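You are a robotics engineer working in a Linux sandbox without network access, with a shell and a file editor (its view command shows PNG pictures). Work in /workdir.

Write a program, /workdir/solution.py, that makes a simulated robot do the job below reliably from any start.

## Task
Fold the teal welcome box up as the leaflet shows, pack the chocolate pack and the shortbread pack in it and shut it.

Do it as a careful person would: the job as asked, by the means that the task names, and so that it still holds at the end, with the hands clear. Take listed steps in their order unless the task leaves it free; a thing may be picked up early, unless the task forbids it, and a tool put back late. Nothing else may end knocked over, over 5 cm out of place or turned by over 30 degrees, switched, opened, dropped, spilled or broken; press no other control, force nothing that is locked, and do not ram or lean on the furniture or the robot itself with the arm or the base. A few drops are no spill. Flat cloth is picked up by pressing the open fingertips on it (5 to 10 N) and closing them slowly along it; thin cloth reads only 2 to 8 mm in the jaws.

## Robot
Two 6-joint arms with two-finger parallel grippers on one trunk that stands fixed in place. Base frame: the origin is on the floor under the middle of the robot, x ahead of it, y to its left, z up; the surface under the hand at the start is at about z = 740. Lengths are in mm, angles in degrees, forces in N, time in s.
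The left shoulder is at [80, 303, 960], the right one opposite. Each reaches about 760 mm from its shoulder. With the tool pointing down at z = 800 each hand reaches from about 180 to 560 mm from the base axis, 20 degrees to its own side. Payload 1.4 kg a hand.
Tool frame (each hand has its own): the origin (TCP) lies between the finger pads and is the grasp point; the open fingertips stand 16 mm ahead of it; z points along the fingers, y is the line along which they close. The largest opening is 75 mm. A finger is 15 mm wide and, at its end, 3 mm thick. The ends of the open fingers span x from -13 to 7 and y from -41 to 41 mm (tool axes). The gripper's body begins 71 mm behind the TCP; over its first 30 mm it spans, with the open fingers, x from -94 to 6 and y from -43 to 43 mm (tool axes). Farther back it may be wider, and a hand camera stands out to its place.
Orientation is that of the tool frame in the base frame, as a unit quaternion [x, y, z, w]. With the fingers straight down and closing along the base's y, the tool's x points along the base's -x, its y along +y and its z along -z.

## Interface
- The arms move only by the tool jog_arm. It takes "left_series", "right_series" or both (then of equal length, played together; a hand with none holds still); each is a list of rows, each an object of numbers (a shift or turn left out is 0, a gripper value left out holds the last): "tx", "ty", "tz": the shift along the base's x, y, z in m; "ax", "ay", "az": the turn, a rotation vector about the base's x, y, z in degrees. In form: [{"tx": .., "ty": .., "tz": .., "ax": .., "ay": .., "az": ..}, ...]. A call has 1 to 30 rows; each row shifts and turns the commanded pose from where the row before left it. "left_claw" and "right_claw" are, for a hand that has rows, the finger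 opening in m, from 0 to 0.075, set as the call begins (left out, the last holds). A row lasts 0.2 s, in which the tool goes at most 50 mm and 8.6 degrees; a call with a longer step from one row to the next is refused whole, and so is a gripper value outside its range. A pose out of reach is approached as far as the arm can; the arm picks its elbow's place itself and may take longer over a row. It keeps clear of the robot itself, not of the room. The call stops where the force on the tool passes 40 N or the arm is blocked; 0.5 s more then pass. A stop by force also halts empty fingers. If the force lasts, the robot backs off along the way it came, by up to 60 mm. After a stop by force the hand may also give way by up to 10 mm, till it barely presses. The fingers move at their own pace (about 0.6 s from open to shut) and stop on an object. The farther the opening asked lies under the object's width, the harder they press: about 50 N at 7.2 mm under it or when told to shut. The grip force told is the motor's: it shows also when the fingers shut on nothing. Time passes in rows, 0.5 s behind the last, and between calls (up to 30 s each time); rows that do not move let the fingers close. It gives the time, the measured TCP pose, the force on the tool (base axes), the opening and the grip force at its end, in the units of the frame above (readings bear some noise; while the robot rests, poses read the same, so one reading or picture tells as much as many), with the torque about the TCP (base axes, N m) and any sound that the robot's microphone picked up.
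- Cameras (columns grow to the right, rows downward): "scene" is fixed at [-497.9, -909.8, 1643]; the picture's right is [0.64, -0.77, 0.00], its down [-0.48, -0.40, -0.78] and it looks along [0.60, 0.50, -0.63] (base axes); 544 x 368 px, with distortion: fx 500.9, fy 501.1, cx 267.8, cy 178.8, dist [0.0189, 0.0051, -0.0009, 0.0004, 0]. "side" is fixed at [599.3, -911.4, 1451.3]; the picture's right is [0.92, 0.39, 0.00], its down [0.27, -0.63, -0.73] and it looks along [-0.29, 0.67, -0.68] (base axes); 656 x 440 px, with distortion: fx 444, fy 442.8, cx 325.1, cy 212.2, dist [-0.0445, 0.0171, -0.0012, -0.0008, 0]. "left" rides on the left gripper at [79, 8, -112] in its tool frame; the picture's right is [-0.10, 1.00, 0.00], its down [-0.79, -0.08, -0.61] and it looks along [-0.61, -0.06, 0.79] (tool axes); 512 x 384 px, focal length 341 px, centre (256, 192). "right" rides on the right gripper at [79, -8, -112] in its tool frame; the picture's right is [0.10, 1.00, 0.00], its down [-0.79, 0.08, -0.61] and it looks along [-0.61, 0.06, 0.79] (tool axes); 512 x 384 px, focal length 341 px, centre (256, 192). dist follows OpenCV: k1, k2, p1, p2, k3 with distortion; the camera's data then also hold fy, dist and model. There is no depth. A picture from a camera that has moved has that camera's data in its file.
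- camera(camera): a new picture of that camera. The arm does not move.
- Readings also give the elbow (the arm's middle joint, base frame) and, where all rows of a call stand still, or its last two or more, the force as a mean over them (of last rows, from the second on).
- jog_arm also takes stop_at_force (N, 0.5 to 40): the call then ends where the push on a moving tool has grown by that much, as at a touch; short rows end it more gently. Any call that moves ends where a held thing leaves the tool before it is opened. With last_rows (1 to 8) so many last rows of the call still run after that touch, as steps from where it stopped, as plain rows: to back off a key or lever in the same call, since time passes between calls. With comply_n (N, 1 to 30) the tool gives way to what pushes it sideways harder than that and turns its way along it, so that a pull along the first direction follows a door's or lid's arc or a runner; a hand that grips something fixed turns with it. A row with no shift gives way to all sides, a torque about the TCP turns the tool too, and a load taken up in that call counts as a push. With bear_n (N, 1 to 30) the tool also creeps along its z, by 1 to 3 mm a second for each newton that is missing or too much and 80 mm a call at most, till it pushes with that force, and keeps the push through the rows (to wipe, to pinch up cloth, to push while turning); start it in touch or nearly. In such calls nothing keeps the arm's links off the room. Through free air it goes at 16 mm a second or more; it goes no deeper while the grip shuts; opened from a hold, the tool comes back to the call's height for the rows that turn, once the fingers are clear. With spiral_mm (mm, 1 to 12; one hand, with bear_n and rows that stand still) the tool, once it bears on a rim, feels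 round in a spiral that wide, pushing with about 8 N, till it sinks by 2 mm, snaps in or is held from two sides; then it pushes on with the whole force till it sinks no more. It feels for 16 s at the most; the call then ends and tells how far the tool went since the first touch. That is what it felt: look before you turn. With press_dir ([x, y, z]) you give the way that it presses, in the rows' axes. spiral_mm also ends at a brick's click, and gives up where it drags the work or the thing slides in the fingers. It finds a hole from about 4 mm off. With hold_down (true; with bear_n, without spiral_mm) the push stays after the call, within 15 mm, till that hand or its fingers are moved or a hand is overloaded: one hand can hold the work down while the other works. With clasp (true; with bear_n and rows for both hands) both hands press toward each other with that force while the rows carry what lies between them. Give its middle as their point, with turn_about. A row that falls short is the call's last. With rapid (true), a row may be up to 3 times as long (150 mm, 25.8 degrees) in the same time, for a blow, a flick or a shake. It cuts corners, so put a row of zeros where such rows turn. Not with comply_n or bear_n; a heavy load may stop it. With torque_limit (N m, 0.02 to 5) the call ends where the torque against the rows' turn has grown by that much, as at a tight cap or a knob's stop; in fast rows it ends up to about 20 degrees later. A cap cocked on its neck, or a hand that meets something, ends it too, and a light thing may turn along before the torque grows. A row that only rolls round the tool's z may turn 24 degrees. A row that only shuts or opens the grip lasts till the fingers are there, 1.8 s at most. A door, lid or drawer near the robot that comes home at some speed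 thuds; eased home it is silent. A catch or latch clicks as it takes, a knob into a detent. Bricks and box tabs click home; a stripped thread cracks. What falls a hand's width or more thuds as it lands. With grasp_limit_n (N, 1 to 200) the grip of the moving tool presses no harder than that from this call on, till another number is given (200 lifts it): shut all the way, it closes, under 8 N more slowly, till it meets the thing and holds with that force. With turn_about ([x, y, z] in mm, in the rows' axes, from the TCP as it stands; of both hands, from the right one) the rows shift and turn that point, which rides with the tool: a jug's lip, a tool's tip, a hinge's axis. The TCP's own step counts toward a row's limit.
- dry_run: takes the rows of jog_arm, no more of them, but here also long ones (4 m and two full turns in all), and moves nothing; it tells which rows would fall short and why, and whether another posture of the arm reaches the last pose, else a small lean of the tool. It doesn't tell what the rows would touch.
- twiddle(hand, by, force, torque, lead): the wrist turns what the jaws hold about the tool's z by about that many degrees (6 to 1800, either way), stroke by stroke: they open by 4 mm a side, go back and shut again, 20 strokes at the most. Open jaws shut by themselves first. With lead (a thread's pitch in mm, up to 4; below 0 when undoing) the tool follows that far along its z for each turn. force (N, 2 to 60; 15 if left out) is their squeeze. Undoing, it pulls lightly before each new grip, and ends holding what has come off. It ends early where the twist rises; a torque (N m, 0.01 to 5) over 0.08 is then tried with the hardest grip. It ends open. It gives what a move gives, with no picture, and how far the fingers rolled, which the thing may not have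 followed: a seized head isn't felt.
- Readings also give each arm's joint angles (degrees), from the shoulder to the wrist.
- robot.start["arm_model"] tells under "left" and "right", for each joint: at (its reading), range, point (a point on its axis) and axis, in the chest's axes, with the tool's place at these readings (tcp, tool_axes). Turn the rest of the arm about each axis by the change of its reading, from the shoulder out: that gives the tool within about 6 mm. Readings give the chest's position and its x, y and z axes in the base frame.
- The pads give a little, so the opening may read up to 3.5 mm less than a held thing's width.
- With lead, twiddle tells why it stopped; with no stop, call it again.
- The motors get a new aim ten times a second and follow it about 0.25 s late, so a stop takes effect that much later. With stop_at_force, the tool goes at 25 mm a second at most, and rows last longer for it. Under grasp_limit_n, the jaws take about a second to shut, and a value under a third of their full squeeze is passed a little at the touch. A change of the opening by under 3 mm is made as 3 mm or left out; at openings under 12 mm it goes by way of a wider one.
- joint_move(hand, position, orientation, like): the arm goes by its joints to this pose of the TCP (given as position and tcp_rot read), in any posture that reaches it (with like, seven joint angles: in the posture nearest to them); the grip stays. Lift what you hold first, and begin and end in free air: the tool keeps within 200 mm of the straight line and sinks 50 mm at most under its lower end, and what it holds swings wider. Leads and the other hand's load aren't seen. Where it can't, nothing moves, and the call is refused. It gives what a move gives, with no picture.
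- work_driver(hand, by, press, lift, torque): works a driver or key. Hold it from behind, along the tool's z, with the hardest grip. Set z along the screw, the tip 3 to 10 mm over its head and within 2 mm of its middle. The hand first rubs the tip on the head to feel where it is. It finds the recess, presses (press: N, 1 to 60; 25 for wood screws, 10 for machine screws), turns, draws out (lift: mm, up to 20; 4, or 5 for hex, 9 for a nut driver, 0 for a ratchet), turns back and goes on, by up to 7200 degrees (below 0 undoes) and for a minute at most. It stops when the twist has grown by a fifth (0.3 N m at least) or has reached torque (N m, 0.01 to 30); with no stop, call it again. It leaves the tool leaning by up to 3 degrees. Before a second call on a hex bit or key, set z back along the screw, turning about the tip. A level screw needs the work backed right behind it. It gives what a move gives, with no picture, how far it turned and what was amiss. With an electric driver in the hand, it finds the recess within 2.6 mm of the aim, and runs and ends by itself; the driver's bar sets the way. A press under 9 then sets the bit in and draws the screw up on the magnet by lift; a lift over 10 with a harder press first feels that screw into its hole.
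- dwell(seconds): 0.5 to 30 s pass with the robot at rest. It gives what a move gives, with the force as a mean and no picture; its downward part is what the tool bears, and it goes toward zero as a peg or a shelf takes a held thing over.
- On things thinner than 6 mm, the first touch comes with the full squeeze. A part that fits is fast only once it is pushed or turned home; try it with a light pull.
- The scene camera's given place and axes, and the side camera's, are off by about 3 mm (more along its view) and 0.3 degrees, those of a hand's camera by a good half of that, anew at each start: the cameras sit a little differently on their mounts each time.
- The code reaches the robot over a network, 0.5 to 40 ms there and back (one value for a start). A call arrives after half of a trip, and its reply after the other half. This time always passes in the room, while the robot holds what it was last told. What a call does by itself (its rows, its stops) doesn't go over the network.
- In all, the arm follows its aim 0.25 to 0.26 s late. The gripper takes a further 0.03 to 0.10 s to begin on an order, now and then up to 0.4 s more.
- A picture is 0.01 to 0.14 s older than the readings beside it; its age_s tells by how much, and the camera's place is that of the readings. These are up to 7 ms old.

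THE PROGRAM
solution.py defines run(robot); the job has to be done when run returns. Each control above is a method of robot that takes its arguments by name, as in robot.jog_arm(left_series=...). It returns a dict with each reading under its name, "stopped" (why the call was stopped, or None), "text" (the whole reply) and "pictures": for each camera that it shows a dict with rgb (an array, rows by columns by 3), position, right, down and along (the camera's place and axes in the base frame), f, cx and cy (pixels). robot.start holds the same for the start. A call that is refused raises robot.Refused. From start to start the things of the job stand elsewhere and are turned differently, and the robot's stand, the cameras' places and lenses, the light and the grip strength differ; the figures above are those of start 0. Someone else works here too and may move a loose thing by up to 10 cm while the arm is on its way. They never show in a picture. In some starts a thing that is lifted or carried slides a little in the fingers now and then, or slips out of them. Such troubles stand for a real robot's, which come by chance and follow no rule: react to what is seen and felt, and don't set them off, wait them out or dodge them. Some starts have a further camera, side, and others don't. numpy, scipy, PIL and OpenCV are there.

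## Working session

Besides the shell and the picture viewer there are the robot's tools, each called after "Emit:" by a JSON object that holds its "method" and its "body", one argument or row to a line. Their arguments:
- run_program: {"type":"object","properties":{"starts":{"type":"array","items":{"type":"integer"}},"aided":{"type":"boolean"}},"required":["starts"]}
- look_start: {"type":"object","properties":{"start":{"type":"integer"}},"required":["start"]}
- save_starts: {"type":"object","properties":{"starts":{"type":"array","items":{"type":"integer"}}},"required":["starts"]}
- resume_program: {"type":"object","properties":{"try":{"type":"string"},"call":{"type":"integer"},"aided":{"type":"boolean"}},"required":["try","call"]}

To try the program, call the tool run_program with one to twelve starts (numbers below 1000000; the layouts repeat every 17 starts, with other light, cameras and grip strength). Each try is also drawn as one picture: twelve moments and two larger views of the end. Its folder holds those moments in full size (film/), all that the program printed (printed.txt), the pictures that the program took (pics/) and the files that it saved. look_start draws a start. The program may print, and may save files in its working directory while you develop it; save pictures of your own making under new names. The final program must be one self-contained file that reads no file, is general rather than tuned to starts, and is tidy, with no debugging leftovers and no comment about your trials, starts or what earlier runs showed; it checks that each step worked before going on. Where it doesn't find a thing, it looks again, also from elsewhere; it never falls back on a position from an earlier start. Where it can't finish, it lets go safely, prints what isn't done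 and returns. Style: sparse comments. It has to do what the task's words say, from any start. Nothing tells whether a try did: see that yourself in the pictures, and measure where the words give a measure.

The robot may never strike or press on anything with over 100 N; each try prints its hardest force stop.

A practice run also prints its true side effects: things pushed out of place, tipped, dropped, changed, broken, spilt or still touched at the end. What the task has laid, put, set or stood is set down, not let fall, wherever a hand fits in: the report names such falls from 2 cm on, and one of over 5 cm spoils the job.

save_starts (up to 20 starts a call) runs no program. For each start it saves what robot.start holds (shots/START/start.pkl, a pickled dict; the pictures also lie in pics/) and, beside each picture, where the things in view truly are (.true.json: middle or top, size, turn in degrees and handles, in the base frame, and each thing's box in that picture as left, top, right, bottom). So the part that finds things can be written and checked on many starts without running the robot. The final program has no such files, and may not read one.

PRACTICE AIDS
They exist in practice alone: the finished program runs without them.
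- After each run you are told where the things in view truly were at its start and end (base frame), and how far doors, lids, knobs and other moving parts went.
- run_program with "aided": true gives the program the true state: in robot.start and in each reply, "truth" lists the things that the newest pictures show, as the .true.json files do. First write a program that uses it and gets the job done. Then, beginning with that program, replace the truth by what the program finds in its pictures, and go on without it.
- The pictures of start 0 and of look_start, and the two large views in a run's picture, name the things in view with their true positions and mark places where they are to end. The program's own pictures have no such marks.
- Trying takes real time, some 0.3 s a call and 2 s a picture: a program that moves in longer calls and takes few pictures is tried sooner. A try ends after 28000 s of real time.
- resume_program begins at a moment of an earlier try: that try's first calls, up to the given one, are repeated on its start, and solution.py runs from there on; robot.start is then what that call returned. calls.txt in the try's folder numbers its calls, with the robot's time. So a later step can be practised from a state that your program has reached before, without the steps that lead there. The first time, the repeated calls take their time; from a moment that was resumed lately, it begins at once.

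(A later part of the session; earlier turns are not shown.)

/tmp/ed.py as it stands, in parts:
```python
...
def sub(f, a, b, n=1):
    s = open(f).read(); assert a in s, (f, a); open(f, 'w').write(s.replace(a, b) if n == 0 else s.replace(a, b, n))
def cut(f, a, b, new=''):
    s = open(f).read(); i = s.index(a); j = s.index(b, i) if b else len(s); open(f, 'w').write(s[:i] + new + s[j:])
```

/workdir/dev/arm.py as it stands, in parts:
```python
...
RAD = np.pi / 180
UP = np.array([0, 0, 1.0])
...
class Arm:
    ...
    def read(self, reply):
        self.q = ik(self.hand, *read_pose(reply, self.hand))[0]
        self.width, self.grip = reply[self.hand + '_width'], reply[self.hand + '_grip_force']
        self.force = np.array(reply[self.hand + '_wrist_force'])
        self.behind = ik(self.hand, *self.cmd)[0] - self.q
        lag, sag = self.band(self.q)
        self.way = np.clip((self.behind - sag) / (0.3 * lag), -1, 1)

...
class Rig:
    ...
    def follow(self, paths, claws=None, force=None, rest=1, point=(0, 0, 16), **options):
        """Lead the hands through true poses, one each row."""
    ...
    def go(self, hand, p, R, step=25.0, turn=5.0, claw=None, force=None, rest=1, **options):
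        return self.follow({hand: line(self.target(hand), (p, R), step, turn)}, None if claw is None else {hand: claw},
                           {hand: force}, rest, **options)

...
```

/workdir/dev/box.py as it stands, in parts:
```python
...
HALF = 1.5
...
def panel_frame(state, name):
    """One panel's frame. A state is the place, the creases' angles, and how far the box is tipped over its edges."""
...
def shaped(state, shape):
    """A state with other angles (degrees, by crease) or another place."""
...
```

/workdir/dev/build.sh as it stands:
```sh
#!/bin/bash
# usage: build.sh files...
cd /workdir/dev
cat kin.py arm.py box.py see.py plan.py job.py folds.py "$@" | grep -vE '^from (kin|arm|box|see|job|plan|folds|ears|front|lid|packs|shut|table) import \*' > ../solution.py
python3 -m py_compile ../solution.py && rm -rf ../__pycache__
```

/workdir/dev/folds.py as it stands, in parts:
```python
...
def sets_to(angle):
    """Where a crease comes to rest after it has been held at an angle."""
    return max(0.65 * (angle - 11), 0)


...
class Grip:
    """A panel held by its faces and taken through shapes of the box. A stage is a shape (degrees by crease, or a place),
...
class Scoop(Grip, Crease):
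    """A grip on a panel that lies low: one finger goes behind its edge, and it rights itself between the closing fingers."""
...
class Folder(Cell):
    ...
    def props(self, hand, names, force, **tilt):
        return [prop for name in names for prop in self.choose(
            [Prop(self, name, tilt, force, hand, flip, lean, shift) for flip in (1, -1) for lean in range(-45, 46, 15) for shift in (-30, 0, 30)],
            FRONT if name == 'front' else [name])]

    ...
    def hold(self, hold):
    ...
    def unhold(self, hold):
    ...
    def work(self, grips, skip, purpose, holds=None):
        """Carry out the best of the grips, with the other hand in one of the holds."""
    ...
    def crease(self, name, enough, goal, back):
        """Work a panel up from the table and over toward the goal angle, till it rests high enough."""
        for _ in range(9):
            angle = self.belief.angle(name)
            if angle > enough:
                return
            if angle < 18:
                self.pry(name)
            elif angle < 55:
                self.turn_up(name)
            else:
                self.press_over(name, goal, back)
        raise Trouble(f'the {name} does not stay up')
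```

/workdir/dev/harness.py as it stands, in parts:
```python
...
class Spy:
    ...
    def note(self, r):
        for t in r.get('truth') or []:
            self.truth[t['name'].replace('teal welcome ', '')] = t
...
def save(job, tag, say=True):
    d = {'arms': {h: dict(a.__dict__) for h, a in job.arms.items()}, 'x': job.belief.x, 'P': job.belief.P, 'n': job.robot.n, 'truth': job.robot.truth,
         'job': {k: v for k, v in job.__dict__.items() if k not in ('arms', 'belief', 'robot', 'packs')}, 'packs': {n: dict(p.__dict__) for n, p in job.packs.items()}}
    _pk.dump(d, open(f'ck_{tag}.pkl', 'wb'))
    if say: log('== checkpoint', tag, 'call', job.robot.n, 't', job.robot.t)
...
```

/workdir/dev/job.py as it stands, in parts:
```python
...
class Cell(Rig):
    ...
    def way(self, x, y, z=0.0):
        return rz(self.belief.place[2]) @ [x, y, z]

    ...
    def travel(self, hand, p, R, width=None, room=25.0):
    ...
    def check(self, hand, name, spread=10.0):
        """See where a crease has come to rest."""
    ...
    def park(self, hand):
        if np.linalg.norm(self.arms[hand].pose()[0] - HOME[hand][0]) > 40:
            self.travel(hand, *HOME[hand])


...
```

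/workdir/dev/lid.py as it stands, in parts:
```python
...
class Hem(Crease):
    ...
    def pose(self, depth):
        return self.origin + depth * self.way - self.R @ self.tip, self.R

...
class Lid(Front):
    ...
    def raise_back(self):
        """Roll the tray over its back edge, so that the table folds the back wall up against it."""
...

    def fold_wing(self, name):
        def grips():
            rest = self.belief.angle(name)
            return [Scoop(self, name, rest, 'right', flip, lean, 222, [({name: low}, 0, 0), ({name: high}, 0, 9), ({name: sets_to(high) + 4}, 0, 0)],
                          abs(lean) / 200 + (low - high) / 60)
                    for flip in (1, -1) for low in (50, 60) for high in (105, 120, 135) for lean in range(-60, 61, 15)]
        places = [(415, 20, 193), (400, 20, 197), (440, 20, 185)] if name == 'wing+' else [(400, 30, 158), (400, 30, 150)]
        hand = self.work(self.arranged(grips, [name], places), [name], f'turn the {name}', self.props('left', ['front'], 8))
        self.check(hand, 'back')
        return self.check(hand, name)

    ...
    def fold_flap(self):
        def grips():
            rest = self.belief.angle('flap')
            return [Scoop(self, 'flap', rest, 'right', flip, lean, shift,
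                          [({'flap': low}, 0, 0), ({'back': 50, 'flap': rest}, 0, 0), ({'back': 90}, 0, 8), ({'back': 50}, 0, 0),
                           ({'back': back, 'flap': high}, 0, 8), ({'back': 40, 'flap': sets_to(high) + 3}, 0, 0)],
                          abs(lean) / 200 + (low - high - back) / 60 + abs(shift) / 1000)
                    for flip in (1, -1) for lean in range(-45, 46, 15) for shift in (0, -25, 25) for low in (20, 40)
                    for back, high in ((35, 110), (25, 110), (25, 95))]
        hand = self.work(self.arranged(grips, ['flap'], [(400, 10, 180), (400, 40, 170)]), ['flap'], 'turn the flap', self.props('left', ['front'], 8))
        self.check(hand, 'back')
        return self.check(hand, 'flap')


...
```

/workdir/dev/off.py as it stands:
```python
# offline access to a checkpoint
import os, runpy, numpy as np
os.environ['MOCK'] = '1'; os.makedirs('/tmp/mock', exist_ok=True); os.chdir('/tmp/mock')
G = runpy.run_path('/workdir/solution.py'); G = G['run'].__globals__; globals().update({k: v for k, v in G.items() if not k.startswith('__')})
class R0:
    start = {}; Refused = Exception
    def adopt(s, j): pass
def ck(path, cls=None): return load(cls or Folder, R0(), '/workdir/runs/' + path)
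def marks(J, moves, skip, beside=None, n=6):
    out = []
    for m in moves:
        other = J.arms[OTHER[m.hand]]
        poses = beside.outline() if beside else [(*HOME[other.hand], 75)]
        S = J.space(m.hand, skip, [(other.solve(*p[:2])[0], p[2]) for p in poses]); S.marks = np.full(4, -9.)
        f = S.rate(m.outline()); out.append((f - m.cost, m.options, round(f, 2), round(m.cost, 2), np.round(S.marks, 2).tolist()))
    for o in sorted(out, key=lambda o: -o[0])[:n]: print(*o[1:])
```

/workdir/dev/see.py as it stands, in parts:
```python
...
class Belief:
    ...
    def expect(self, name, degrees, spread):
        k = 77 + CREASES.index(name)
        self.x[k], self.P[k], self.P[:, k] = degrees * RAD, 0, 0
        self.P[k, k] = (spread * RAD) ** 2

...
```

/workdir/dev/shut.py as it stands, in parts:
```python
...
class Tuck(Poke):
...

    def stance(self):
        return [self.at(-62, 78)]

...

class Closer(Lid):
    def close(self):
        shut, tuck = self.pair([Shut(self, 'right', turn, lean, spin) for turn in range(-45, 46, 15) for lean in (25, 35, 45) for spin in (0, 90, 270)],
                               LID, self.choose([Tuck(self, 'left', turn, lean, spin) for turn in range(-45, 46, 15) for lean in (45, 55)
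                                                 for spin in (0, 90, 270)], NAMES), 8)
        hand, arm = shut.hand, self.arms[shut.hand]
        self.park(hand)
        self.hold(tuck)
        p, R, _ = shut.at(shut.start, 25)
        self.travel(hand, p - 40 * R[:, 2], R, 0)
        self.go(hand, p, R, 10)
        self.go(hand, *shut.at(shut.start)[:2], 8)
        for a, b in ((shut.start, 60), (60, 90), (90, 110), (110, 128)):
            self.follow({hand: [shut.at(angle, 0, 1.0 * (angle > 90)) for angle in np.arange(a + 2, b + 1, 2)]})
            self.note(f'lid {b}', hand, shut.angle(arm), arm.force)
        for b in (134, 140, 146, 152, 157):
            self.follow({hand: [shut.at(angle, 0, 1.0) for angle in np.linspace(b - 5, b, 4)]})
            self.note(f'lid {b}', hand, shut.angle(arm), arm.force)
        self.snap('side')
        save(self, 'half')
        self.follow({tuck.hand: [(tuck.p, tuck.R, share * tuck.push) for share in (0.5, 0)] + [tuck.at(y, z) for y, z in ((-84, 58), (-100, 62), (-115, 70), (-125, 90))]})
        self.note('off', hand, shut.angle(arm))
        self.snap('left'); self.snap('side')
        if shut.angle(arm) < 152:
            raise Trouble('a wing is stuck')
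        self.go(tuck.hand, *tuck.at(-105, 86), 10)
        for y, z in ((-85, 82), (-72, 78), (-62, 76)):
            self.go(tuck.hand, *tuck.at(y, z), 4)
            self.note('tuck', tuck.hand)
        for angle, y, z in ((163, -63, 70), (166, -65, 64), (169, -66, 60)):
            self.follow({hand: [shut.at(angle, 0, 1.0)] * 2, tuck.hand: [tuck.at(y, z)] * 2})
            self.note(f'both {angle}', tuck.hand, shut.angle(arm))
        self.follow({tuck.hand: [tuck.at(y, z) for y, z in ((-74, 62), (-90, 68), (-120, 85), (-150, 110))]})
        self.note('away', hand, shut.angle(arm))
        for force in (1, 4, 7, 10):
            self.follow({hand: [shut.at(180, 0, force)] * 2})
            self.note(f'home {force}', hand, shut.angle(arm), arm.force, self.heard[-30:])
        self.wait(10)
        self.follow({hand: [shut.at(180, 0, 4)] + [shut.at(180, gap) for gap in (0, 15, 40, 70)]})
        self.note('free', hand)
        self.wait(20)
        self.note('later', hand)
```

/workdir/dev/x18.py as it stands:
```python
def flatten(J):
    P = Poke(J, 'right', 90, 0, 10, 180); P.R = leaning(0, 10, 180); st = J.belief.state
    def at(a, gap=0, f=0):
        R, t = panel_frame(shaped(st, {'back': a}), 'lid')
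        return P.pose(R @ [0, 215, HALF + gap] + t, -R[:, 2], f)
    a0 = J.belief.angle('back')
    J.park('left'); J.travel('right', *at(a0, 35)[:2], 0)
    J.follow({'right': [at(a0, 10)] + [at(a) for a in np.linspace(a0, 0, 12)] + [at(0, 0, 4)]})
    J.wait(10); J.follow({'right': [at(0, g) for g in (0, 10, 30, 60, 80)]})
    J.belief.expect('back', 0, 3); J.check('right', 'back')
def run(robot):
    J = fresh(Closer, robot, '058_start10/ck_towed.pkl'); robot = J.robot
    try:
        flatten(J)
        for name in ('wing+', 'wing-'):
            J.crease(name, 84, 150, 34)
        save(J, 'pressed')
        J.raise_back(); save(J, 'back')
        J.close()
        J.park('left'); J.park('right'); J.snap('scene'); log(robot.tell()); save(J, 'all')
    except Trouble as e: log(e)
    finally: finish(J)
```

```bash
cd /workdir/dev && cat > /tmp/o4.py <<'E'
exec(open('/workdir/dev/off.py').read())
J = ck('056_start10/ck_back.pkl', Closer)
for back, pitch in ((27, 0), (27, 15), (27, 30), (42, 30)):
  J.belief.expect('back', back, 2); J.belief.tilt = np.array([pitch * RAD, 0])
  for name in ('wing-', 'wing+'):
   for place in [(410,20,165), (420,10,180), (415,20,193)]:
    J.belief.place[:] = place[0], place[1], place[2]*RAD
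    print('==', back, pitch, name, place, end=' ')
    marks(J, [Scoop(J, name, 0, 'right', flip, lean, shift, [({name: low}, 0, 0), ({name: 145}, 0, 9), ({name: 92}, 0, 0)], 0)
       for flip in (1, -1) for low in (50, 65) for lean in (-75,-65,-55,-45,-30,30,45,55,65,75) for shift in (225, 250)], [name], n=1)
E
time python3 /tmp/o4.py
```

```text
== 27 0 wing- (410, 20, 165) ('right', 1, -45, 225, {'wing-': 145}) 0.24 0 [0.27, 0.24, 1.98, 3.07]
== 27 0 wing- (420, 10, 180) ('right', -1, -75, 225, {'wing-': 145}) -0.44 0 [0.37, -0.23, -0.44, 9.59]
== 27 0 wing- (415, 20, 193) ('right', 1, -75, 225, {'wing-': 145}) -1.0 0 [-9.0, -9.0, -9.0, -9.0]
== 27 0 wing+ (410, 20, 165) ('right', 1, -75, 225, {'wing+': 145}) -1.0 0 [-9.0, -9.0, -9.0, -9.0]
== 27 0 wing+ (420, 10, 180) ('right', -1, 55, 225, {'wing+': 145}) -0.06 0 [0.08, -0.06, 1.28, 0.95]
== 27 0 wing+ (415, 20, 193) ('right', 1, 75, 225, {'wing+': 145}) -0.23 0 [0.21, -0.23, 2.4, 4.5]
== 27 15 wing- (410, 20, 165) ('right', 1, -65, 250, {'wing-': 145}) 0.05 0 [0.11, 0.05, 2.4, 6.57]
== 27 15 wing- (420, 10, 180) ('right', 1, -75, 225, {'wing-': 145}) -1.0 0 [-9.0, -9.0, -9.0, -9.0]
== 27 15 wing- (415, 20, 193) ('right', 1, -75, 225, {'wing-': 145}) -1.0 0 [-9.0, -9.0, -9.0, -9.0]
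== 27 15 wing+ (410, 20, 165) ('right', -1, 45, 225, {'wing+': 145}) 0.16 0 [0.16, 0.24, 0.68, 0.2]
== 27 15 wing+ (420, 10, 180) ('right', -1, 65, 225, {'wing+': 145}) -0.09 0 [0.28, -0.09, 1.54, 1.27]
== 27 15 wing+ (415, 20, 193) ('right', 1, -75, 225, {'wing+': 145}) -1.0 0 [-9.0, -9.0, -9.0, -9.0]
== 27 30 wing- (410, 20, 165) ('right', 1, -75, 225, {'wing-': 145}) -1.0 0 [-9.0, -9.0, -9.0, -9.0]
== 27 30 wing- (420, 10, 180) ('right', 1, -75, 225, {'wing-': 145}) -1.0 0 [-9.0, -9.0, -9.0, -9.0]
== 27 30 wing- (415, 20, 193) ('right', 1, -75, 225, {'wing-': 145}) -1.0 0 [-9.0, -9.0, -9.0, -9.0]
== 27 30 wing+ (410, 20, 165) ('right', -1, 65, 225, {'wing+': 145}) -0.09 0 [0.28, -0.09, 2.35, 2.28]
== 27 30 wing+ (420, 10, 180) ('right', -1, 75, 225, {'wing+': 145}) -0.14 0 [0.26, -0.14, 2.4, 3.91]
== 27 30 wing+ (415, 20, 193) ('right', 1, -75, 225, {'wing+': 145}) -1.0 0 [-9.0, -9.0, -9.0, -9.0]
== 42 30 wing- (410, 20, 165) ('right', 1, -75, 225, {'wing-': 145}) -1.0 0 [-9.0, -9.0, -9.0, -9.0]
== 42 30 wing- (420, 10, 180) ('right', 1, -75, 225, {'wing-': 145}) -1.0 0 [-9.0, -9.0, -9.0, -9.0]
== 42 30 wing- (415, 20, 193) ('right', 1, -75, 225, {'wing-': 145}) -1.0 0 [-9.0, -9.0, -9.0, -9.0]
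== 42 30 wing+ (410, 20, 165) ('right', 1, -75, 225, {'wing+': 145}) -1.0 0 [-9.0, -9.0, -9.0, -9.0]
== 42 30 wing+ (420, 10, 180) ('right', 1, -75, 225, {'wing+': 145}) -1.0 0 [-9.0, -9.0, -9.0, -9.0]
== 42 30 wing+ (415, 20, 193) ('right', 1, -75, 225, {'wing+': 145}) -1.0 0 [-9.0, -9.0, -9.0, -9.0]
real	0m16.051s
user	0m16.209s
sys	0m0.036s
```

```bash
cd /workdir/dev && cat > /tmp/o4.py <<'E'
exec(open('/workdir/dev/off.py').read())
J = ck('056_start10/ck_back.pkl', Closer)
for back in (18, 27, 38):
  J.belief.expect('back', back, 2)
  for name in ('wing-', 'wing+'):
   for place in [(410,20,170), (400,10,180), (430,10,180), (415,20,190)]:
    J.belief.place[:] = place[0], place[1], place[2]*RAD
    print('==', back, name, place, end=' ')
    marks(J, [Scoop(J, name, 0, 'right', flip, lean, shift, [({name: low}, 0, 0), ({name: 98}, 0, 9), ({name: 62}, 0, 0)], low / 200)
       for flip in (1, -1) for low in (40, 50, 60) for lean in (-75,-60,-45,-30,-15,0,15,30,45,60,75) for shift in (222, 245)], [name], n=1)
E
time python3 /tmp/o4.py
```

```text
== 18 wing- (410, 20, 170) ('right', 1, -75, 222, {'wing-': 98}) 0.62 0.3 [0.95, 0.62, 1.06, 10.39]
== 18 wing- (400, 10, 180) ('right', 1, -75, 222, {'wing-': 98}) -1.0 0.2 [-9.0, -9.0, -9.0, -9.0]
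== 18 wing- (430, 10, 180) ('right', 1, -75, 222, {'wing-': 98}) -1.0 0.2 [-9.0, -9.0, -9.0, -9.0]
== 18 wing- (415, 20, 190) ('right', 1, -75, 222, {'wing-': 98}) -1.0 0.2 [-9.0, -9.0, -9.0, -9.0]
== 18 wing+ (410, 20, 170) ('right', 1, -75, 222, {'wing+': 98}) -1.0 0.2 [-9.0, -9.0, -9.0, -9.0]
== 18 wing+ (400, 10, 180) ('right', 1, 45, 245, {'wing+': 98}) 0.17 0.3 [0.5, 0.43, 0.65, 0.17]
== 18 wing+ (430, 10, 180) ('right', -1, 0, 245, {'wing+': 98}) 0.81 0.3 [1.2, 2.93, 1.17, 0.81]
== 18 wing+ (415, 20, 190) ('right', 1, 45, 245, {'wing+': 98}) 1 0.25 [1.35, 1.08, 2.27, 2.33]
== 27 wing- (410, 20, 170) ('right', 1, -75, 222, {'wing-': 98}) 1 0.3 [1.15, 3.89, 1.95, 10.9]
== 27 wing- (400, 10, 180) ('right', -1, -75, 222, {'wing-': 98}) -0.24 0.25 [0.11, -0.24, -0.02, 11.88]
== 27 wing- (430, 10, 180) ('right', 1, -75, 222, {'wing-': 98}) -1.0 0.2 [-9.0, -9.0, -9.0, -9.0]
== 27 wing- (415, 20, 190) ('right', 1, -75, 222, {'wing-': 98}) -1.0 0.2 [-9.0, -9.0, -9.0, -9.0]
== 27 wing+ (410, 20, 170) ('right', 1, 75, 222, {'wing+': 98}) -0.49 0.3 [0.17, -0.24, 0.13, -0.49]
== 27 wing+ (400, 10, 180) ('right', 1, 45, 245, {'wing+': 98}) 0.39 0.3 [0.61, 0.43, 0.83, 0.39]
== 27 wing+ (430, 10, 180) ('right', -1, 0, 245, {'wing+': 98}) 0.77 0.3 [0.9, 3.87, 1.14, 0.77]
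== 27 wing+ (415, 20, 190) ('right', 1, 45, 245, {'wing+': 98}) 1 0.25 [1.23, 1.08, 2.39, 2.57]
== 38 wing- (410, 20, 170) ('right', 1, -75, 222, {'wing-': 98}) 1 0.3 [1.03, 6.52, 2.29, 11.3]
== 38 wing- (400, 10, 180) ('right', -1, -75, 245, {'wing-': 98}) -0.21 0.3 [0.15, -0.21, 1.8, 12.05]
== 38 wing- (430, 10, 180) ('right', 1, -75, 222, {'wing-': 98}) -1.0 0.2 [-9.0, -9.0, -9.0, -9.0]
== 38 wing- (415, 20, 190) ('right', 1, -75, 222, {'wing-': 98}) -1.0 0.2 [-9.0, -9.0, -9.0, -9.0]
== 38 wing+ (410, 20, 170) ('right', -1, 75, 245, {'wing+': 98}) -0.18 0.3 [0.49, 7.51, 0.37, -0.18]
== 38 wing+ (400, 10, 180) ('right', -1, 75, 222, {'wing+': 98}) 0.39 0.3 [0.53, 6.52, 0.83, 0.39]
== 38 wing+ (430, 10, 180) ('right', -1, 60, 222, {'wing+': 98}) 1 0.3 [1.15, 6.88, 1.39, 1.09]
== 38 wing+ (415, 20, 190) ('right', 1, 45, 245, {'wing+': 98}) 1 0.25 [1.1, 1.08, 2.4, 2.81]
real	0m28.452s
user	0m28.637s
sys	0m0.016s
```

```bash
cd /workdir/dev && cat > /tmp/e.py <<'E'
exec(open('/tmp/ed.py').read())
sub('x18.py', "J.park('left'); J.travel('right', *at(a0, 35)[:2], 0)", "hold = J.props('left', ['front'], 8)[0]; J.hold(hold); J.travel('right', *at(a0, 35)[:2], 0)")
sub('x18.py', "    J.belief.expect('back', 0, 3)", "    J.unhold(hold); J.belief.expect('back', 0, 3)")
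E
python3 /tmp/e.py; ./build.sh ears.py front.py lid.py shut.py harness.py xb.py x18.py && time python3 mock.py
```

```text
mock calls 113 sim 193 real 7
real	0m7.693s
user	0m7.738s
sys	0m0.144s
```

Emit:
{"method": "resume_program", "body": {
  "try": "058_start10",
  "call": 620,
  "aided": true
}}

```text
start 10: the program ran to its end; ended at 1510 s after 135 calls; force stops 0; side effects: none; picture: runs/061_start10/film.png
truly, at the start (base frame, mm): teal welcome box middle [354.0, -43.0, 741.0], turned 177.0 degrees; chocolate pack middle [479.0, 314.0, 749.0], turned 81.0 degrees; teal welcome box inside top [354.0, -45.0, 743.0], turned 177.0 degrees; shortbread pack middle [265.0, 203.0, 750.0], turned 0.0 degrees; teal welcome box right side middle [238.0, -37.0, 741.0], turned to 0.0 degrees (shut 90.0, open 0.0); teal welcome box inner wall middle [363.0, 118.0, 741.0], turned to 0.0 degrees (shut 90.0, open 0.0); teal welcome box right front ear middle [244.0, 70.0, 741.0], turned to -0.0 degrees (shut 90.0, open 0.0); teal welcome box wall top middle [362.0, 91.0, 741.0], turned to -0.0 degrees (shut 90.0, open 0.0); teal welcome box right back ear middle [232.0, -142.0, 741.0], turned to 0.0 degrees (shut 90.0, open 0.0); teal welcome box front wall middle [360.0, 63.0, 741.0], turned to -0.0 degrees (shut 90.0, open 0.0); teal welcome box back wall middle [348.0, -150.0, 741.0], turned to -0.0 degrees (shut 90.0, open 0.0); teal welcome box left side middle [470.0, -50.0, 741.0], turned to 0.0 degrees (shut 90.0, open 0.0); teal welcome box right lid wing middle [237.0, -248.0, 741.0], turned to 0.0 degrees (shut 90.0, open 0.0); teal welcome box left front ear middle [476.0, 57.0, 741.0], turned to -0.0 degrees (shut 90.0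, open 0.0); teal welcome box left back ear middle [464.0, -155.0, 741.0], turned to 0.0 degrees (shut 90.0, open 0.0); teal welcome box lid middle [342.0, -250.0, 741.0], turned to 0.0 degrees (shut 90.0, open 0.0)
truly, at the end (base frame, mm): teal welcome box middle [407.0, 31.0, 741.0], turned 179.0 degrees; chocolate pack middle [479.0, 314.0, 749.0], turned 81.0 degrees; shortbread pack middle [265.0, 203.0, 750.0], turned 0.0 degrees; teal welcome box wall top middle [408.0, 110.0, 791.0], turned to 83.3 degrees (shut 90.0, open 0.0); teal welcome box front wall middle [408.0, 113.0, 766.0], turned to 89.4 degrees (shut 90.0, open 0.0); teal welcome box inner wall middle [407.0, 106.0, 767.0], turned to 95.8 degrees (shut 90.0, open 0.0); teal welcome box lid middle [406.0, -62.0, 854.0], turned to 53.2 degrees (shut 90.0, open 0.0); teal welcome box right lid wing middle [318.0, -42.0, 852.0], turned to 86.2 degrees (shut 90.0, open 0.0); teal welcome box lid flap middle [406.0, -30.0, 943.0], turned to 25.0 degrees (shut 90.0, open 0.0); teal welcome box right back ear middle [342.0, -48.0, 766.0], turned to 86.4 degrees (shut 90.0, open 0.0); teal welcome box back wall middle [406.0, -66.0, 761.0], turned to 51.2 degrees (shut 90.0, open 0.0); teal welcome box right side middle [315.0, 32.0, 766.0], turned to 89.0 degrees (shut 90.0, open 0.0); teal welcome box left lid wing middle [492.0, -44.0, 852.0], turned to 92.3 degrees (shut 90.0, open 0.0)
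truly, parts that move: teal welcome box right side turns from 90 (shut) to 0 (open) degrees: 0 at the start, 0 to 89.3 on the way, 89 at the end; teal welcome box inner wall turns from 90 (shut) to 0 (open) degrees: 0 at the start, 0 to 96.9 on the way, 95.8 at the end; teal welcome box right front ear turns from 90 (shut) to 0 (open) degrees: -0 at the start, -0 to 90 on the way, 89.6 at the end; teal welcome box wall top turns from 90 (shut) to 0 (open) degrees: -0 at the start, -0 to 88.3 on the way, 83.3 at the end; teal welcome box right back ear turns from 90 (shut) to 0 (open) degrees: 0 at the start, 0 to 90 on the way, 86.4 at the end; teal welcome box front wall turns from 90 (shut) to 0 (open) degrees: -0 at the start, -0 to 90.5 on the way, 89.4 at the end; teal welcome box back wall turns from 90 (shut) to 0 (open) degrees: -0 at the start, -0 to 90.5 on the way, 51.2 at the end; teal welcome box left side turns from 90 (shut) to 0 (open) degrees: 0 at the start, 0 to 89.1 on the way, 89 at the end
```

```bash
cd /workdir && dev/M 190 90 'look|  nip| roll tip'
```

```text
061_start10
625 shut tip [ -5.6 -77.2 29.1] w 8.8 41.6 404,7 y179 
626 tipped tip [ -2.9 -74.8 26.6] w 9.0 [2.2 1.1 0.2] 405,7 y179 
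 seen back 2 true 2 in 4 ck 637
637 bend the wing+ ('right', -1, 12, 222, 30, 34) 1 402,10 y178 
659 over 147 in -27.9 -6.6 out -9.6 4.3 w 18.3 g 1.4 F 18 400,9 y178 z746 t3 wing+=132
661 over 158 in -26.0 -6.4 out -12.0 2.1 w 13.4 g 0.5 F 18 400,9 y178 z746 t3 wing+=144
 seen wing+ 85 true 86 in 2 ck 671
671 bend the wing- ('right', 1, 12, 240, 36, 34) 0.71 401,9 y178 
691 over 147 in -42.3 -11.2 out -26.2 -0.3 w 16.5 g 0.1 F 16 400,9 y178 z747 t4 wing-=144
693 over 158 in -41.7 -11.4 out -29.2 -2.9 w 12.1 g 0.1 F 16 400,9 y178 z747 t4 wing-=154
 seen wing- 92 true 92 in 2 ck 703
== checkpoint pressed call 703 t 1370.0
703 roll the tray over ('right', -1, 30, 0, {'pitch': -70}) 1 400,10 y178 
706 shut tip [ -6.5 -81. 28.9] w 8.8 41.8 400,14 y178 inner=97
 seen back 20 true 19 in 2 ck 717
== checkpoint back call 717 t 1410.6
717 pair ('right', 0, 35, 90) 1 ('left', 0, 55, 0) 0.73 399,13 y177 
725 lid 60 tip [-11.2 173.4 144.1] w 0.0 59.3 [ 0.6 -2. -4.4] 400,12 y177 bear+=87 bear-=87 back=56 lid=5
726 lid 90 tip [-11.6 89.6 170.5] w 0.0 88.3 [-9.6 -4.3 -1.6] 400,12 y177 z742 t1 bear+=89 bear-=89 back=82 lid=8
727 lid 110 tip [-12.5 45.8 164.8] w 0.0 108.8 [-9.3 -6.3 -0.5] 400,12 y177 z742 t1 back=90 lid=18
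728 lid 128 tip [-12. 12.1 145.6] w 0.0 127.3 [-10.5 -6.1 1.4] 400,12 y177 lid=36
729 lid 134 tip [-12. 2.1 137.5] w 0.0 133.3 [-9.7 -6.4 0.1] 400,12 y177 z742 t1 lid=42
730 lid 140 tip [-11.9 -6.3 129.4] w 0.0 138.8 [-9.5 -6.7 1.9] 400,12 y177 lid=48
731 lid 146 tip [-11.8 -15.1 118.3] w 0.0 145.3 [-10. -7.4 0.5] 400,12 y177 lid=55
732 lid 152 tip [-11.9 -21.6 107.9] w 0.0 151.3 [-8.4 -6.9 0.9] 400,12 y177 lid=61
733 lid 157 tip [-12.2 -26.8 99.6] w 0.0 156.3 [-9.9 -7.1 2.3] 400,12 y177 lid=66
== checkpoint half call 734 t 1450.5
735 off tip [-12.7 -29.2 100. ] w 0.0 156.8 401,15 y177 
739 tuck tip [ 10.5 -90.7 74.4] w 0.0 401,16 y177 
740 tuck tip [ 10.9 -81.5 68.2] w 0.0 401,16 y177 flap=62
741 tuck tip [ 10.5 -75.2 61.5] w 0.0 402,16 y177 flap=75
742 both 163 tip [ 9.2 -76. 56.2] w 0.0 158.8 404,15 y178 
743 both 166 tip [ 8.3 -77. 53.9] w 0.0 160.3 404,15 y178 lid=68 flap=60
744 both 169 tip [ 8.5 -78.2 53.6] w 0.0 161.3 404,15 y178 flap=57
745 away tip [-15.5 -41. 79.4] w 0.0 167.8 405,19 y178 lid=76 flap=44
746 home 1 tip [-13.9 -41.9 57.7] w 0.0 178.3 [ 1.3 -1.5 6.7] heard: click, click 403,17 y179 lid=86 flap=34
747 home 4 tip [-14.5 -41.7 56.4] w 0.0 178.8 [ 0.7 -2.2 8.2] heard: click, click 403,17 y179 
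748 home 7 tip [-14.4 -41.4 55. ] w 0.0 179.3 [ 2.1 -1.1 11.7] heard: click, click 403,17 y179 flap=29
749 home 10 tip [-14.2 -41.1 53.6] w 0.0 179.8 [ 1.6 -0.5 12.1] heard: click, click 403,17 y179 flap=23
751 free tip [-14.7 -44.6 133.6] w 0.0 406,32 y179 back=82 lid=62 flap=25
752 later tip [-14.2 -46.1 136.3] w 0.0 406,32 y179 
T 407,31 y179 bear+=86 back=51 lid=53
== checkpoint all call 755 t 1510.0
```

```bash
cd /workdir/dev && cat > /tmp/e.py <<'E'
exec(open('/tmp/ed.py').read())
cut('shut.py', "    def stance(self):", "class Closer", '''    def on_flap(self, angle, flap, gap=0.0, force=0.0):
        R, t = panel_frame(shaped(self.cell.belief.state, {'back': 90, 'lid': angle - 90, 'flap': flap}), 'flap')
        return self.pose(R @ [10, 283.7 + 22, -HALF - gap] + t, R[:, 2], force)

    def stance(self):
        return [self.on_flap(157, 115)[:2]]

    def outline(self):
        return [(self.p, self.R, 0, self.push), (*self.at(-130, 90), 0, 0 * UP)] + [(*self.on_flap(a, 115)[:2], 0, 0 * UP) for a in (157, 168)]


''')
cut('shut.py', "        self.go(tuck.hand, *tuck.at(-105, 86), 10)", "        self.note('away'", '''        rest = self.belief.angle('flap')
        self.go(tuck.hand, *tuck.on_flap(157, rest, 20)[:2], 10)
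        self.go(tuck.hand, *tuck.on_flap(157, rest)[:2], 6)
        for flap in np.linspace(rest, 115, 4)[1:]:
            self.follow({tuck.hand: [tuck.on_flap(157, a, 0, (a - rest) / 15) for a in (flap - 4, flap)]})
            self.note('tuck', tuck.hand)
        for angle in (161, 165, 168):
            self.follow({hand: [shut.at(angle, 0, 1.0)] * 2, tuck.hand: [tuck.on_flap(angle, 115, 0, (115 - rest) / 15)] * 2})
            self.note(f'both {angle}', tuck.hand, shut.angle(arm))
        self.follow({tuck.hand: [tuck.at(y, z) for y, z in ((-74, 62), (-90, 68), (-120, 85), (-150, 110))]})
''')
sub('shut.py', "for lean in (45, 55)\n                                                 for spin in (0, 90, 270)]", "for lean in (45, 55)\n                                                 for spin in (90, 270)]")
sub('x18.py', "'058_start10/ck_towed.pkl'", "'061_start10/ck_pressed.pkl'")
cut('x18.py', "        flatten(J)", "        J.raise_back()", "        J.crease('flap', 82, 150, 34); save(J, 'flap')\n")
E
python3 /tmp/e.py; sed -i 's/elif angle < 55:/elif angle < 48:/' folds.py; ./build.sh ears.py front.py lid.py shut.py harness.py xb.py x18.py && time python3 mock.py; cut -c1-150 /tmp/mock/log.txt | grep -E 'pair|bend|tuck|both'
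```

```text
mock calls 76 sim 136 real 5
704 bend the flap  ('right', 1, -12, 0, 36, 34) 1 T 400,10 y178 side+=89 side-=89 fear+=90 fear-=90 bear+=84 bear-=79 front=89 top=84 inner=96 back=4 
744 pair  ('right', 0, 35, 90) 1 ('left', 0, 55, 270) 0.62 T 400,10 y178 
764 tuck tip [  8.6 -68.4  89. ] w 2 T 400,10 y178 
765 tuck tip [  8.6 -65.5  88. ] w 2 T 400,10 y178 
766 tuck tip [  8.6 -62.5  87.5] w 2 T 400,10 y178 
767 both 161 tip [  9.  -64.1  76.6] w 2 160.77845752031092 T 400,10 y178 
768 both 165 tip [  9.  -65.6  66.5] w 2 164.77845752031092 T 400,10 y178 
769 both 168 tip [  9.  -66.3  58.8] w 2 167.77845752031092 T 400,10 y178 
real	0m4.940s
user	0m5.041s
sys	0m0.073s
```

Emit:
{"method": "resume_program", "body": {
  "try": "061_start10",
  "call": 703,
  "aided": true
}}

```text
start 10: the program ran to its end; ended at 1476 s after 53 calls; force stops 0; side effects: gift roll is still touched; picture: runs/062_start10/film.png
truly, at the start (base frame, mm): teal welcome box middle [354.0, -43.0, 741.0], turned 177.0 degrees; chocolate pack middle [479.0, 314.0, 749.0], turned 81.0 degrees; teal welcome box inside top [354.0, -45.0, 743.0], turned 177.0 degrees; shortbread pack middle [265.0, 203.0, 750.0], turned 0.0 degrees; teal welcome box right side middle [238.0, -37.0, 741.0], turned to 0.0 degrees (shut 90.0, open 0.0); teal welcome box inner wall middle [363.0, 118.0, 741.0], turned to 0.0 degrees (shut 90.0, open 0.0); teal welcome box right front ear middle [244.0, 70.0, 741.0], turned to -0.0 degrees (shut 90.0, open 0.0); teal welcome box wall top middle [362.0, 91.0, 741.0], turned to -0.0 degrees (shut 90.0, open 0.0); teal welcome box right back ear middle [232.0, -142.0, 741.0], turned to 0.0 degrees (shut 90.0, open 0.0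); teal welcome box front wall middle [360.0, 63.0, 741.0], turned to -0.0 degrees (shut 90.0, open 0.0); teal welcome box back wall middle [348.0, -150.0, 741.0], turned to -0.0 degrees (shut 90.0, open 0.0); teal welcome box left side middle [470.0, -50.0, 741.0], turned to 0.0 degrees (shut 90.0, open 0.0); teal welcome box right lid wing middle [237.0, -248.0, 741.0], turned to 0.0 degrees (shut 90.0, open 0.0); teal welcome box left front ear middle [476.0, 57.0, 741.0], turned to -0.0 degrees (shut 90.0, open 0.0); teal welcome box left back ear middle [464.0, -155.0, 741.0], turned to 0.0 degrees (shut 90.0, open 0.0); teal welcome box lid middle [342.0, -250.0, 741.0], turned to 0.0 degrees (shut 90.0, open 0.0)
truly, at the end (base frame, mm): teal welcome box middle [400.0, 14.0, 741.0], turned 177.0 degrees; chocolate pack middle [479.0, 314.0, 749.0], turned 81.0 degrees; teal welcome box inside top [400.0, 12.0, 743.0], turned 177.0 degrees; shortbread pack middle [265.0, 203.0, 750.0], turned 0.0 degrees; teal welcome box wall top middle [405.0, 92.0, 791.0], turned to 83.6 degrees (shut 90.0, open 0.0); teal welcome box front wall middle [405.0, 96.0, 766.0], turned to 89.4 degrees (shut 90.0, open 0.0); teal welcome box inner wall middle [405.0, 89.0, 767.0], turned to 95.5 degrees (shut 90.0, open 0.0); teal welcome box right side middle [309.0, 19.0, 766.0], turned to 89.1 degrees (shut 90.0, open 0.0); teal welcome box left side middle [492.0, 9.0, 766.0], turned to 89.1 degrees (shut 90.0, open 0.0); teal welcome box right back ear middle [331.0, -63.0, 766.0], turned to 83.9 degrees (shut 90.0, open 0.0); teal welcome box left back ear middle [460.0, -73.0, 766.0], turned to 79.7 degrees (shut 90.0, open 0.0); teal welcome box back wall middle [394.0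, -91.0, 750.0], turned to 19.3 degrees (shut 90.0, open 0.0); teal welcome box lid flap middle [385.0, -252.0, 826.0], turned to 90.4 degrees (shut 90.0, open 0.0); teal welcome box lid middle [389.0, -186.0, 783.0], turned to -0.4 degrees (shut 90.0, open 0.0); teal welcome box right lid wing middle [301.0, -178.0, 801.0], turned to 86.1 degrees (shut 90.0, open 0.0); teal welcome box left lid wing middle [475.0, -188.0, 801.0], turned to 92.4 degrees (shut 90.0, open 0.0)
truly, parts that move: teal welcome box right side turns from 90 (shut) to 0 (open) degrees: 0 at the start, 0 to 89.3 on the way, 89.1 at the end; teal welcome box inner wall turns from 90 (shut) to 0 (open) degrees: 0 at the start, 0 to 96.9 on the way, 95.5 at the end; teal welcome box right front ear turns from 90 (shut) to 0 (open) degrees: -0 at the start, -0 to 89.6 on the way, 89.6 at the end; teal welcome box wall top turns from 90 (shut) to 0 (open) degrees: -0 at the start, -0 to 88.6 on the way, 83.6 at the end; teal welcome box right back ear turns from 90 (shut) to 0 (open) degrees: 0 at the start, 0 to 87.8 on the way, 83.9 at the end; teal welcome box front wall turns from 90 (shut) to 0 (open) degrees: -0 at the start, -0 to 90.5 on the way, 89.4 at the end; teal welcome box back wall turns from 90 (shut) to 0 (open) degrees: -0 at the start, -0 to 66.7 on the way, 19.3 at the end; teal welcome box left side turns from 90 (shut) to 0 (open) degrees: 0 at the start, 0 to 89.1 on the way, 89.1 at the end
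```

```bash
cd /workdir && dev/M 190 90 'look|  nip| roll tip' | tail -12
```

```text
062_start10
705 bend the flap ('right', 1, -12, 0, 36, 34) 1 400,10 y178 
726 over 147 in -27.7 -12.0 out -12.4 -0.9 w 15.6 g 0.1 F 21 400,9 y178 z747 t4 flap=140
728 over 158 in -27.1 -11.9 out -15.6 -3.5 w 11.0 g 0.8 F 22 400,9 y178 z747 t4 flap=151
 seen flap 91 true 90 in 2 ck 738
== checkpoint flap call 738 t 1421.7
738 roll the tray over ('right', -1, 30, 0, {'pitch': -70}) 1 400,10 y177 
741 shut tip [ -5.1 -78.5 28.3] w 8.8 41.4 400,14 y177 
 seen back 19 true 19 in 2 ck 752
== checkpoint back call 752 t 1465.6
752 pair ('right', 0, 35, 90) 1 ('left', 0, 55, 270) 0.62 400,14 y177 
the right hand has no free way to [ 393. -279. 786.]
```

```bash
cd /workdir/dev && cat > /tmp/e.py <<'E'
exec(open('/tmp/ed.py').read())
sub('lid.py', "    def fold_wing(self, name):", '''    def lift_lid(self):
        """Stand the lid up by a wing, and hold it there till the back wall's crease has set."""
        grips = [Grip(self, name, 'right', flip, lean, shift, 22, [({}, 0, 0), ({'back': high}, 0, 9), ({'back': sets_to(high) - 6}, 0, 0)], (92 - high) / 30)
                 for name in ('wing+', 'wing-') for flip in (1, -1) for lean in range(-60, 61, 15) for shift in (205, 230) for high in (92, 80)]
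        return self.check(self.work(grips, ['wing+', 'wing-'], 'lift the lid'), 'back')

    def fold_wing(self, name):''')
sub('x18.py', "'061_start10/ck_pressed.pkl'", "'062_start10/ck_flap.pkl'")
sub('x18.py', "        J.crease('flap', 82, 150, 34); save(J, 'flap')\n", "")
sub('x18.py', "J.raise_back()", "J.lift_lid()")
E
python3 /tmp/e.py; ./build.sh ears.py front.py lid.py shut.py harness.py xb.py x18.py && time python3 mock.py; cut -c1-150 /tmp/mock/log.txt | head; cat > /tmp/o4.py <<'E'
exec(open('/workdir/dev/off.py').read())
J = ck('062_start10/ck_flap.pkl', Closer)
for name in ('wing-', 'wing+'):
   for place in [(410,20,165), (400,10,180), (415,20,193)]:
    J.belief.place[:] = place[0], place[1], place[2]*RAD
    print('==', name, place)
    marks(J, [Grip(J, name, h, flip, lean, shift, 22, [({}, 0, 0), ({'back': high}, 0, 9), ({'back': sets_to(high) - 6}, 0, 0)], (92 - high) / 30)
                 for h in SIGN for flip in (1, -1) for lean in range(-60, 61, 15) for shift in (205, 230) for high in (92, 80)], [name], n=2)
E
python3 /tmp/o4.py
```

```text
mock calls 46 sim 107 real 4
739 lift the lid  ('right', -1, 60, 205, {'back': 80}) 0.15 T 400,10 y177 side+=89 side-=89 fear+=90 fear-=90 bear+=84 bear-=79 front=89 top=84 inner=
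743 shut tip [ 88.7 201.2  35. ] w 2 9 T 400,10 y177 
744 stage 1 tip [ 88.6  77.3 125.4] w 2 T 400,10 y177 
746 stage 2 tip [ 89.9 159.3  97.2] w 2 T 400,10 y177 
== checkpoint back call 749 t 29.6
749 pair  ('right', 0, 35, 90) 1 ('left', 0, 55, 270) 0.62 T 400,10 y177 
757 lid 60 tip [-10.8 174.2 145. ] w 2 59.33509661920299 [0 0 0] T 400,10 y177 
758 lid 90 tip [-10.7  86.2 171.3] w 2 89.835096619203 [0 0 0] T 400,10 y177 
759 lid 110 tip [-10.8  44.3 164.5] w 2 109.335096619203 [0 0 0] T 400,10 y177 
760 lid 128 tip [-10.8  10.1 146.9] w 2 127.335096619203 [0 0 0] T 400,10 y177 
== wing- (410, 20, 165)
('left', 1, -60, 205, {'back': 92}) -1.0 0.0 [-9.0, -9.0, -9.0, -9.0]
('left', 1, -60, 230, {'back': 92}) -1.0 0.0 [-9.0, -9.0, -9.0, -9.0]
== wing- (400, 10, 180)
('left', 1, -60, 205, {'back': 92}) -1.0 0.0 [-9.0, -9.0, -9.0, -9.0]
('left', 1, -60, 230, {'back': 92}) -1.0 0.0 [-9.0, -9.0, -9.0, -9.0]
== wing- (415, 20, 193)
('left', 1, -60, 205, {'back': 92}) -1.0 0.0 [-9.0, -9.0, -9.0, -9.0]
('left', 1, -60, 230, {'back': 92}) -1.0 0.0 [-9.0, -9.0, -9.0, -9.0]
== wing+ (410, 20, 165)
('left', 1, -60, 205, {'back': 92}) -1.0 0.0 [-9.0, -9.0, -9.0, -9.0]
('left', 1, -60, 230, {'back': 92}) -1.0 0.0 [-9.0, -9.0, -9.0, -9.0]
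== wing+ (400, 10, 180)
('left', 1, -60, 205, {'back': 92}) -1.0 0.0 [-9.0, -9.0, -9.0, -9.0]
('left', 1, -60, 230, {'back': 92}) -1.0 0.0 [-9.0, -9.0, -9.0, -9.0]
== wing+ (415, 20, 193)
('right', -1, 45, 205, {'back': 80}) 0.06 0.4 [0.06, 3.3, 2.4, 4.18]
('left', 1, -60, 205, {'back': 92}) -1.0 0.0 [-9.0, -9.0, -9.0, -9.0]
real	0m4.938s
user	0m4.668s
sys	0m0.210s
```

```bash
cd /workdir/dev && cat > /tmp/e.py <<'E'
exec(open('/tmp/ed.py').read())
cut('lid.py', "    def lift_lid(self):", "    def fold_wing(self, name):")
sub('x18.py', "'062_start10/ck_flap.pkl'", "'062_start10/ck_back.pkl'")
sub('x18.py', "        J.lift_lid(); save(J, 'back')\n", "")
sub('shut.py', "self.travel(hand, p - 40 * R[:, 2], R, 0)", "self.travel(hand, p - 40 * R[:, 2] + self.way(0, 20), R, 0)")
E
python3 /tmp/e.py; ./build.sh ears.py front.py lid.py shut.py harness.py xb.py x18.py && time python3 mock.py; cut -c1-150 /tmp/mock/log.txt | head -4
```

```text
mock calls 36 sim 80 real 3
753 pair  ('right', 0, 35, 90) 1 ('left', 0, 55, 270) 0.62 T 400,14 y177 side+=89 side-=89 fear+=90 fear-=90 bear+=84 bear-=80 front=89 top=84 inner=9
761 lid 60 tip [-10.8 173.7 145.3] w 2 60.01040766651988 [0 0 0] T 400,14 y177 
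762 lid 90 tip [-10.7  86.2 171.3] w 2 89.51040766651988 [0 0 0] T 400,14 y177 
763 lid 110 tip [-10.8  44.3 164.5] w 2 109.51040766651988 [0 0 0] T 400,14 y177 
real	0m3.393s
user	0m3.373s
sys	0m0.122s
```

Emit:
{"method": "resume_program", "body": {
  "try": "062_start10",
  "call": 752,
  "aided": true
}}

```text
start 10: the program ran to its end; ended at 1565 s after 41 calls; force stops 0; side effects: none; picture: runs/063_start10/film.png
truly, at the start (base frame, mm): teal welcome box middle [354.0, -43.0, 741.0], turned 177.0 degrees; chocolate pack middle [479.0, 314.0, 749.0], turned 81.0 degrees; teal welcome box inside top [354.0, -45.0, 743.0], turned 177.0 degrees; shortbread pack middle [265.0, 203.0, 750.0], turned 0.0 degrees; teal welcome box right side middle [238.0, -37.0, 741.0], turned to 0.0 degrees (shut 90.0, open 0.0); teal welcome box inner wall middle [363.0, 118.0, 741.0], turned to 0.0 degrees (shut 90.0, open 0.0); teal welcome box right front ear middle [244.0, 70.0, 741.0], turned to -0.0 degrees (shut 90.0, open 0.0); teal welcome box wall top middle [362.0, 91.0, 741.0], turned to -0.0 degrees (shut 90.0, open 0.0); teal welcome box right back ear middle [232.0, -142.0, 741.0], turned to 0.0 degrees (shut 90.0, open 0.0); teal welcome box front wall middle [360.0, 63.0, 741.0], turned to -0.0 degrees (shut 90.0, open 0.0); teal welcome box back wall middle [348.0, -150.0, 741.0], turned to -0.0 degrees (shut 90.0, open 0.0); teal welcome box left side middle [470.0, -50.0, 741.0], turned to 0.0 degrees (shut 90.0, open 0.0); teal welcome box right lid wing middle [237.0, -248.0, 741.0], turned to 0.0 degrees (shut 90.0, open 0.0); teal welcome box left front ear middle [476.0, 57.0, 741.0], turned to -0.0 degrees (shut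 90.0, open 0.0); teal welcome box left back ear middle [464.0, -155.0, 741.0], turned to 0.0 degrees (shut 90.0, open 0.0); teal welcome box lid middle [342.0, -250.0, 741.0], turned to 0.0 degrees (shut 90.0, open 0.0)
truly, at the end (base frame, mm): teal welcome box middle [404.0, 22.0, 741.0], turned 179.0 degrees; chocolate pack middle [479.0, 314.0, 749.0], turned 81.0 degrees; shortbread pack middle [265.0, 203.0, 750.0], turned 0.0 degrees; teal welcome box lid flap middle [405.0, 72.0, 859.0], turned to 90.8 degrees (shut 90.0, open 0.0); teal welcome box wall top middle [406.0, 100.0, 791.0], turned to 83.6 degrees (shut 90.0, open 0.0); teal welcome box front wall middle [406.0, 103.0, 766.0], turned to 89.4 degrees (shut 90.0, open 0.0); teal welcome box inner wall middle [405.0, 96.0, 767.0], turned to 95.5 degrees (shut 90.0, open 0.0); teal welcome box right lid wing middle [316.0, 12.0, 819.0], turned to 87.3 degrees (shut 90.0, open 0.0); teal welcome box back wall middle [403.0, -63.0, 766.0], turned to 82.7 degrees (shut 90.0, open 0.0); teal welcome box right side middle [313.0, 23.0, 766.0], turned to 89.4 degrees (shut 90.0, open 0.0); teal welcome box lid middle [404.0, -3.0, 833.0], turned to 63.4 degrees (shut 90.0, open 0.0)
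truly, parts that move: teal welcome box right side turns from 90 (shut) to 0 (open) degrees: 0 at the start, 0 to 89.5 on the way, 89.4 at the end; teal welcome box inner wall turns from 90 (shut) to 0 (open) degrees: 0 at the start, 0 to 96.9 on the way, 95.5 at the end; teal welcome box right front ear turns from 90 (shut) to 0 (open) degrees: -0 at the start, -0 to 90 on the way, 89.6 at the end; teal welcome box wall top turns from 90 (shut) to 0 (open) degrees: -0 at the start, -0 to 88.6 on the way, 83.6 at the end; teal welcome box right back ear turns from 90 (shut) to 0 (open) degrees: 0 at the start, 0 to 90 on the way, 89.1 at the end; teal welcome box front wall turns from 90 (shut) to 0 (open) degrees: -0 at the start, -0 to 89.5 on the way, 89.4 at the end; teal welcome box back wall turns from 90 (shut) to 0 (open) degrees: -0 at the start, -0 to 90.5 on the way, 82.7 at the end; teal welcome box left side turns from 90 (shut) to 0 (open) degrees: 0 at the start, 0 to 89.5 on the way, 89.4 at the end
```

```bash
cd /workdir && dev/M 190 90 'look|  nip| roll tip' | tail -22
```

```text
766 lid 134 tip [ -9.7 3.3 137.9] w 0.0 132.7 [-9.9 -7.1 -0.1] 400,14 y177 z746 t3 lid=41
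767 lid 140 tip [ -9.8 -5.3 128.6] w 0.0 138.7 [-9.4 -7.3 1. ] 400,14 y177 z746 t3 lid=47
768 lid 146 tip [ -9.9 -13.4 117.5] w 0.0 145.2 [-9.9 -7.3 1.3] 400,14 y177 z746 t3 lid=54
769 lid 152 tip [-11.5 -21.9 107.7] w 0.0 151.7 [-9.9 -6.1 0.9] 401,14 y177 z746 t3 lid=61
770 lid 157 tip [-11.7 -25.6 100.1] w 0.0 155.7 [-8.5 -6.1 2.2] 401,14 y177 z745 t3 lid=65
== checkpoint half call 771 t 1507.2
772 off tip [-12.6 -28.4 100.2] w 0.0 156.7 401,19 y178 
777 tuck tip [ 7. -70.1 87.6] w 0.0 402,20 y178 flap=101
778 tuck tip [ 6.4 -67. 87.1] w 0.0 402,20 y178 flap=108
779 tuck tip [ 6.8 -63.2 86.3] w 0.0 402,20 y178 flap=116
780 both 161 tip [ 8.4 -64.1 75.5] w 0.0 159.2 402,19 y178 lid=67
781 both 165 tip [ 8.4 -63.8 64.3] w 0.0 163.7 403,18 y179 lid=72
782 both 168 tip [ 8.2 -64.5 58.2] w 0.0 166.7 403,16 y179 lid=75
783 away tip [-13.9 -34.5 79.2] w 0.0 167.2 403,17 y179 flap=97
784 home 1 tip [-14.3 -38.3 53.9] w 0.0 179.7 [ 0.8 -0.8 4.9] heard: click, click 404,17 y179 lid=88 flap=92 wing+=88
785 home 4 tip [-14.4 -37.1 47.1] w 0.0 183.2 [ 1.1 -0.2 4.7] heard: click, click 403,16 y179 lid=91
786 home 7 tip [-14. -36.1 44.5] w 0.0 184.7 [ 3.2 -0.3 8.7] heard: click, click 403,16 y179 
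787 home 10 tip [-13.9 -36. 43.5] w 0.0 185.2 [ 1.4 -2.6 10.9] heard: click, click 403,16 y179 
789 free tip [-16.9 -41.2 129. ] w 0.0 404,21 y179 back=83 lid=65
790 later tip [-16. -42.5 132.7] w 0.0 404,22 y179 
T 404,22 y179 
== checkpoint all call 793 t 1565.4
```

```bash
cd /workdir/dev && sed -i "s#062_start10/ck_back.pkl#061_start10/ck_back.pkl#" x18.py && sed -i 's/np.linspace(rest, 115, 4)\[1:\]/np.linspace(rest, 115, 7)[1:]/' shut.py && ./build.sh ears.py front.py lid.py shut.py harness.py xb.py x18.py && time python3 mock.py
```

```text
mock calls 39 sim 82 real 3
real	0m2.823s
user	0m2.944s
sys	0m0.060s
```

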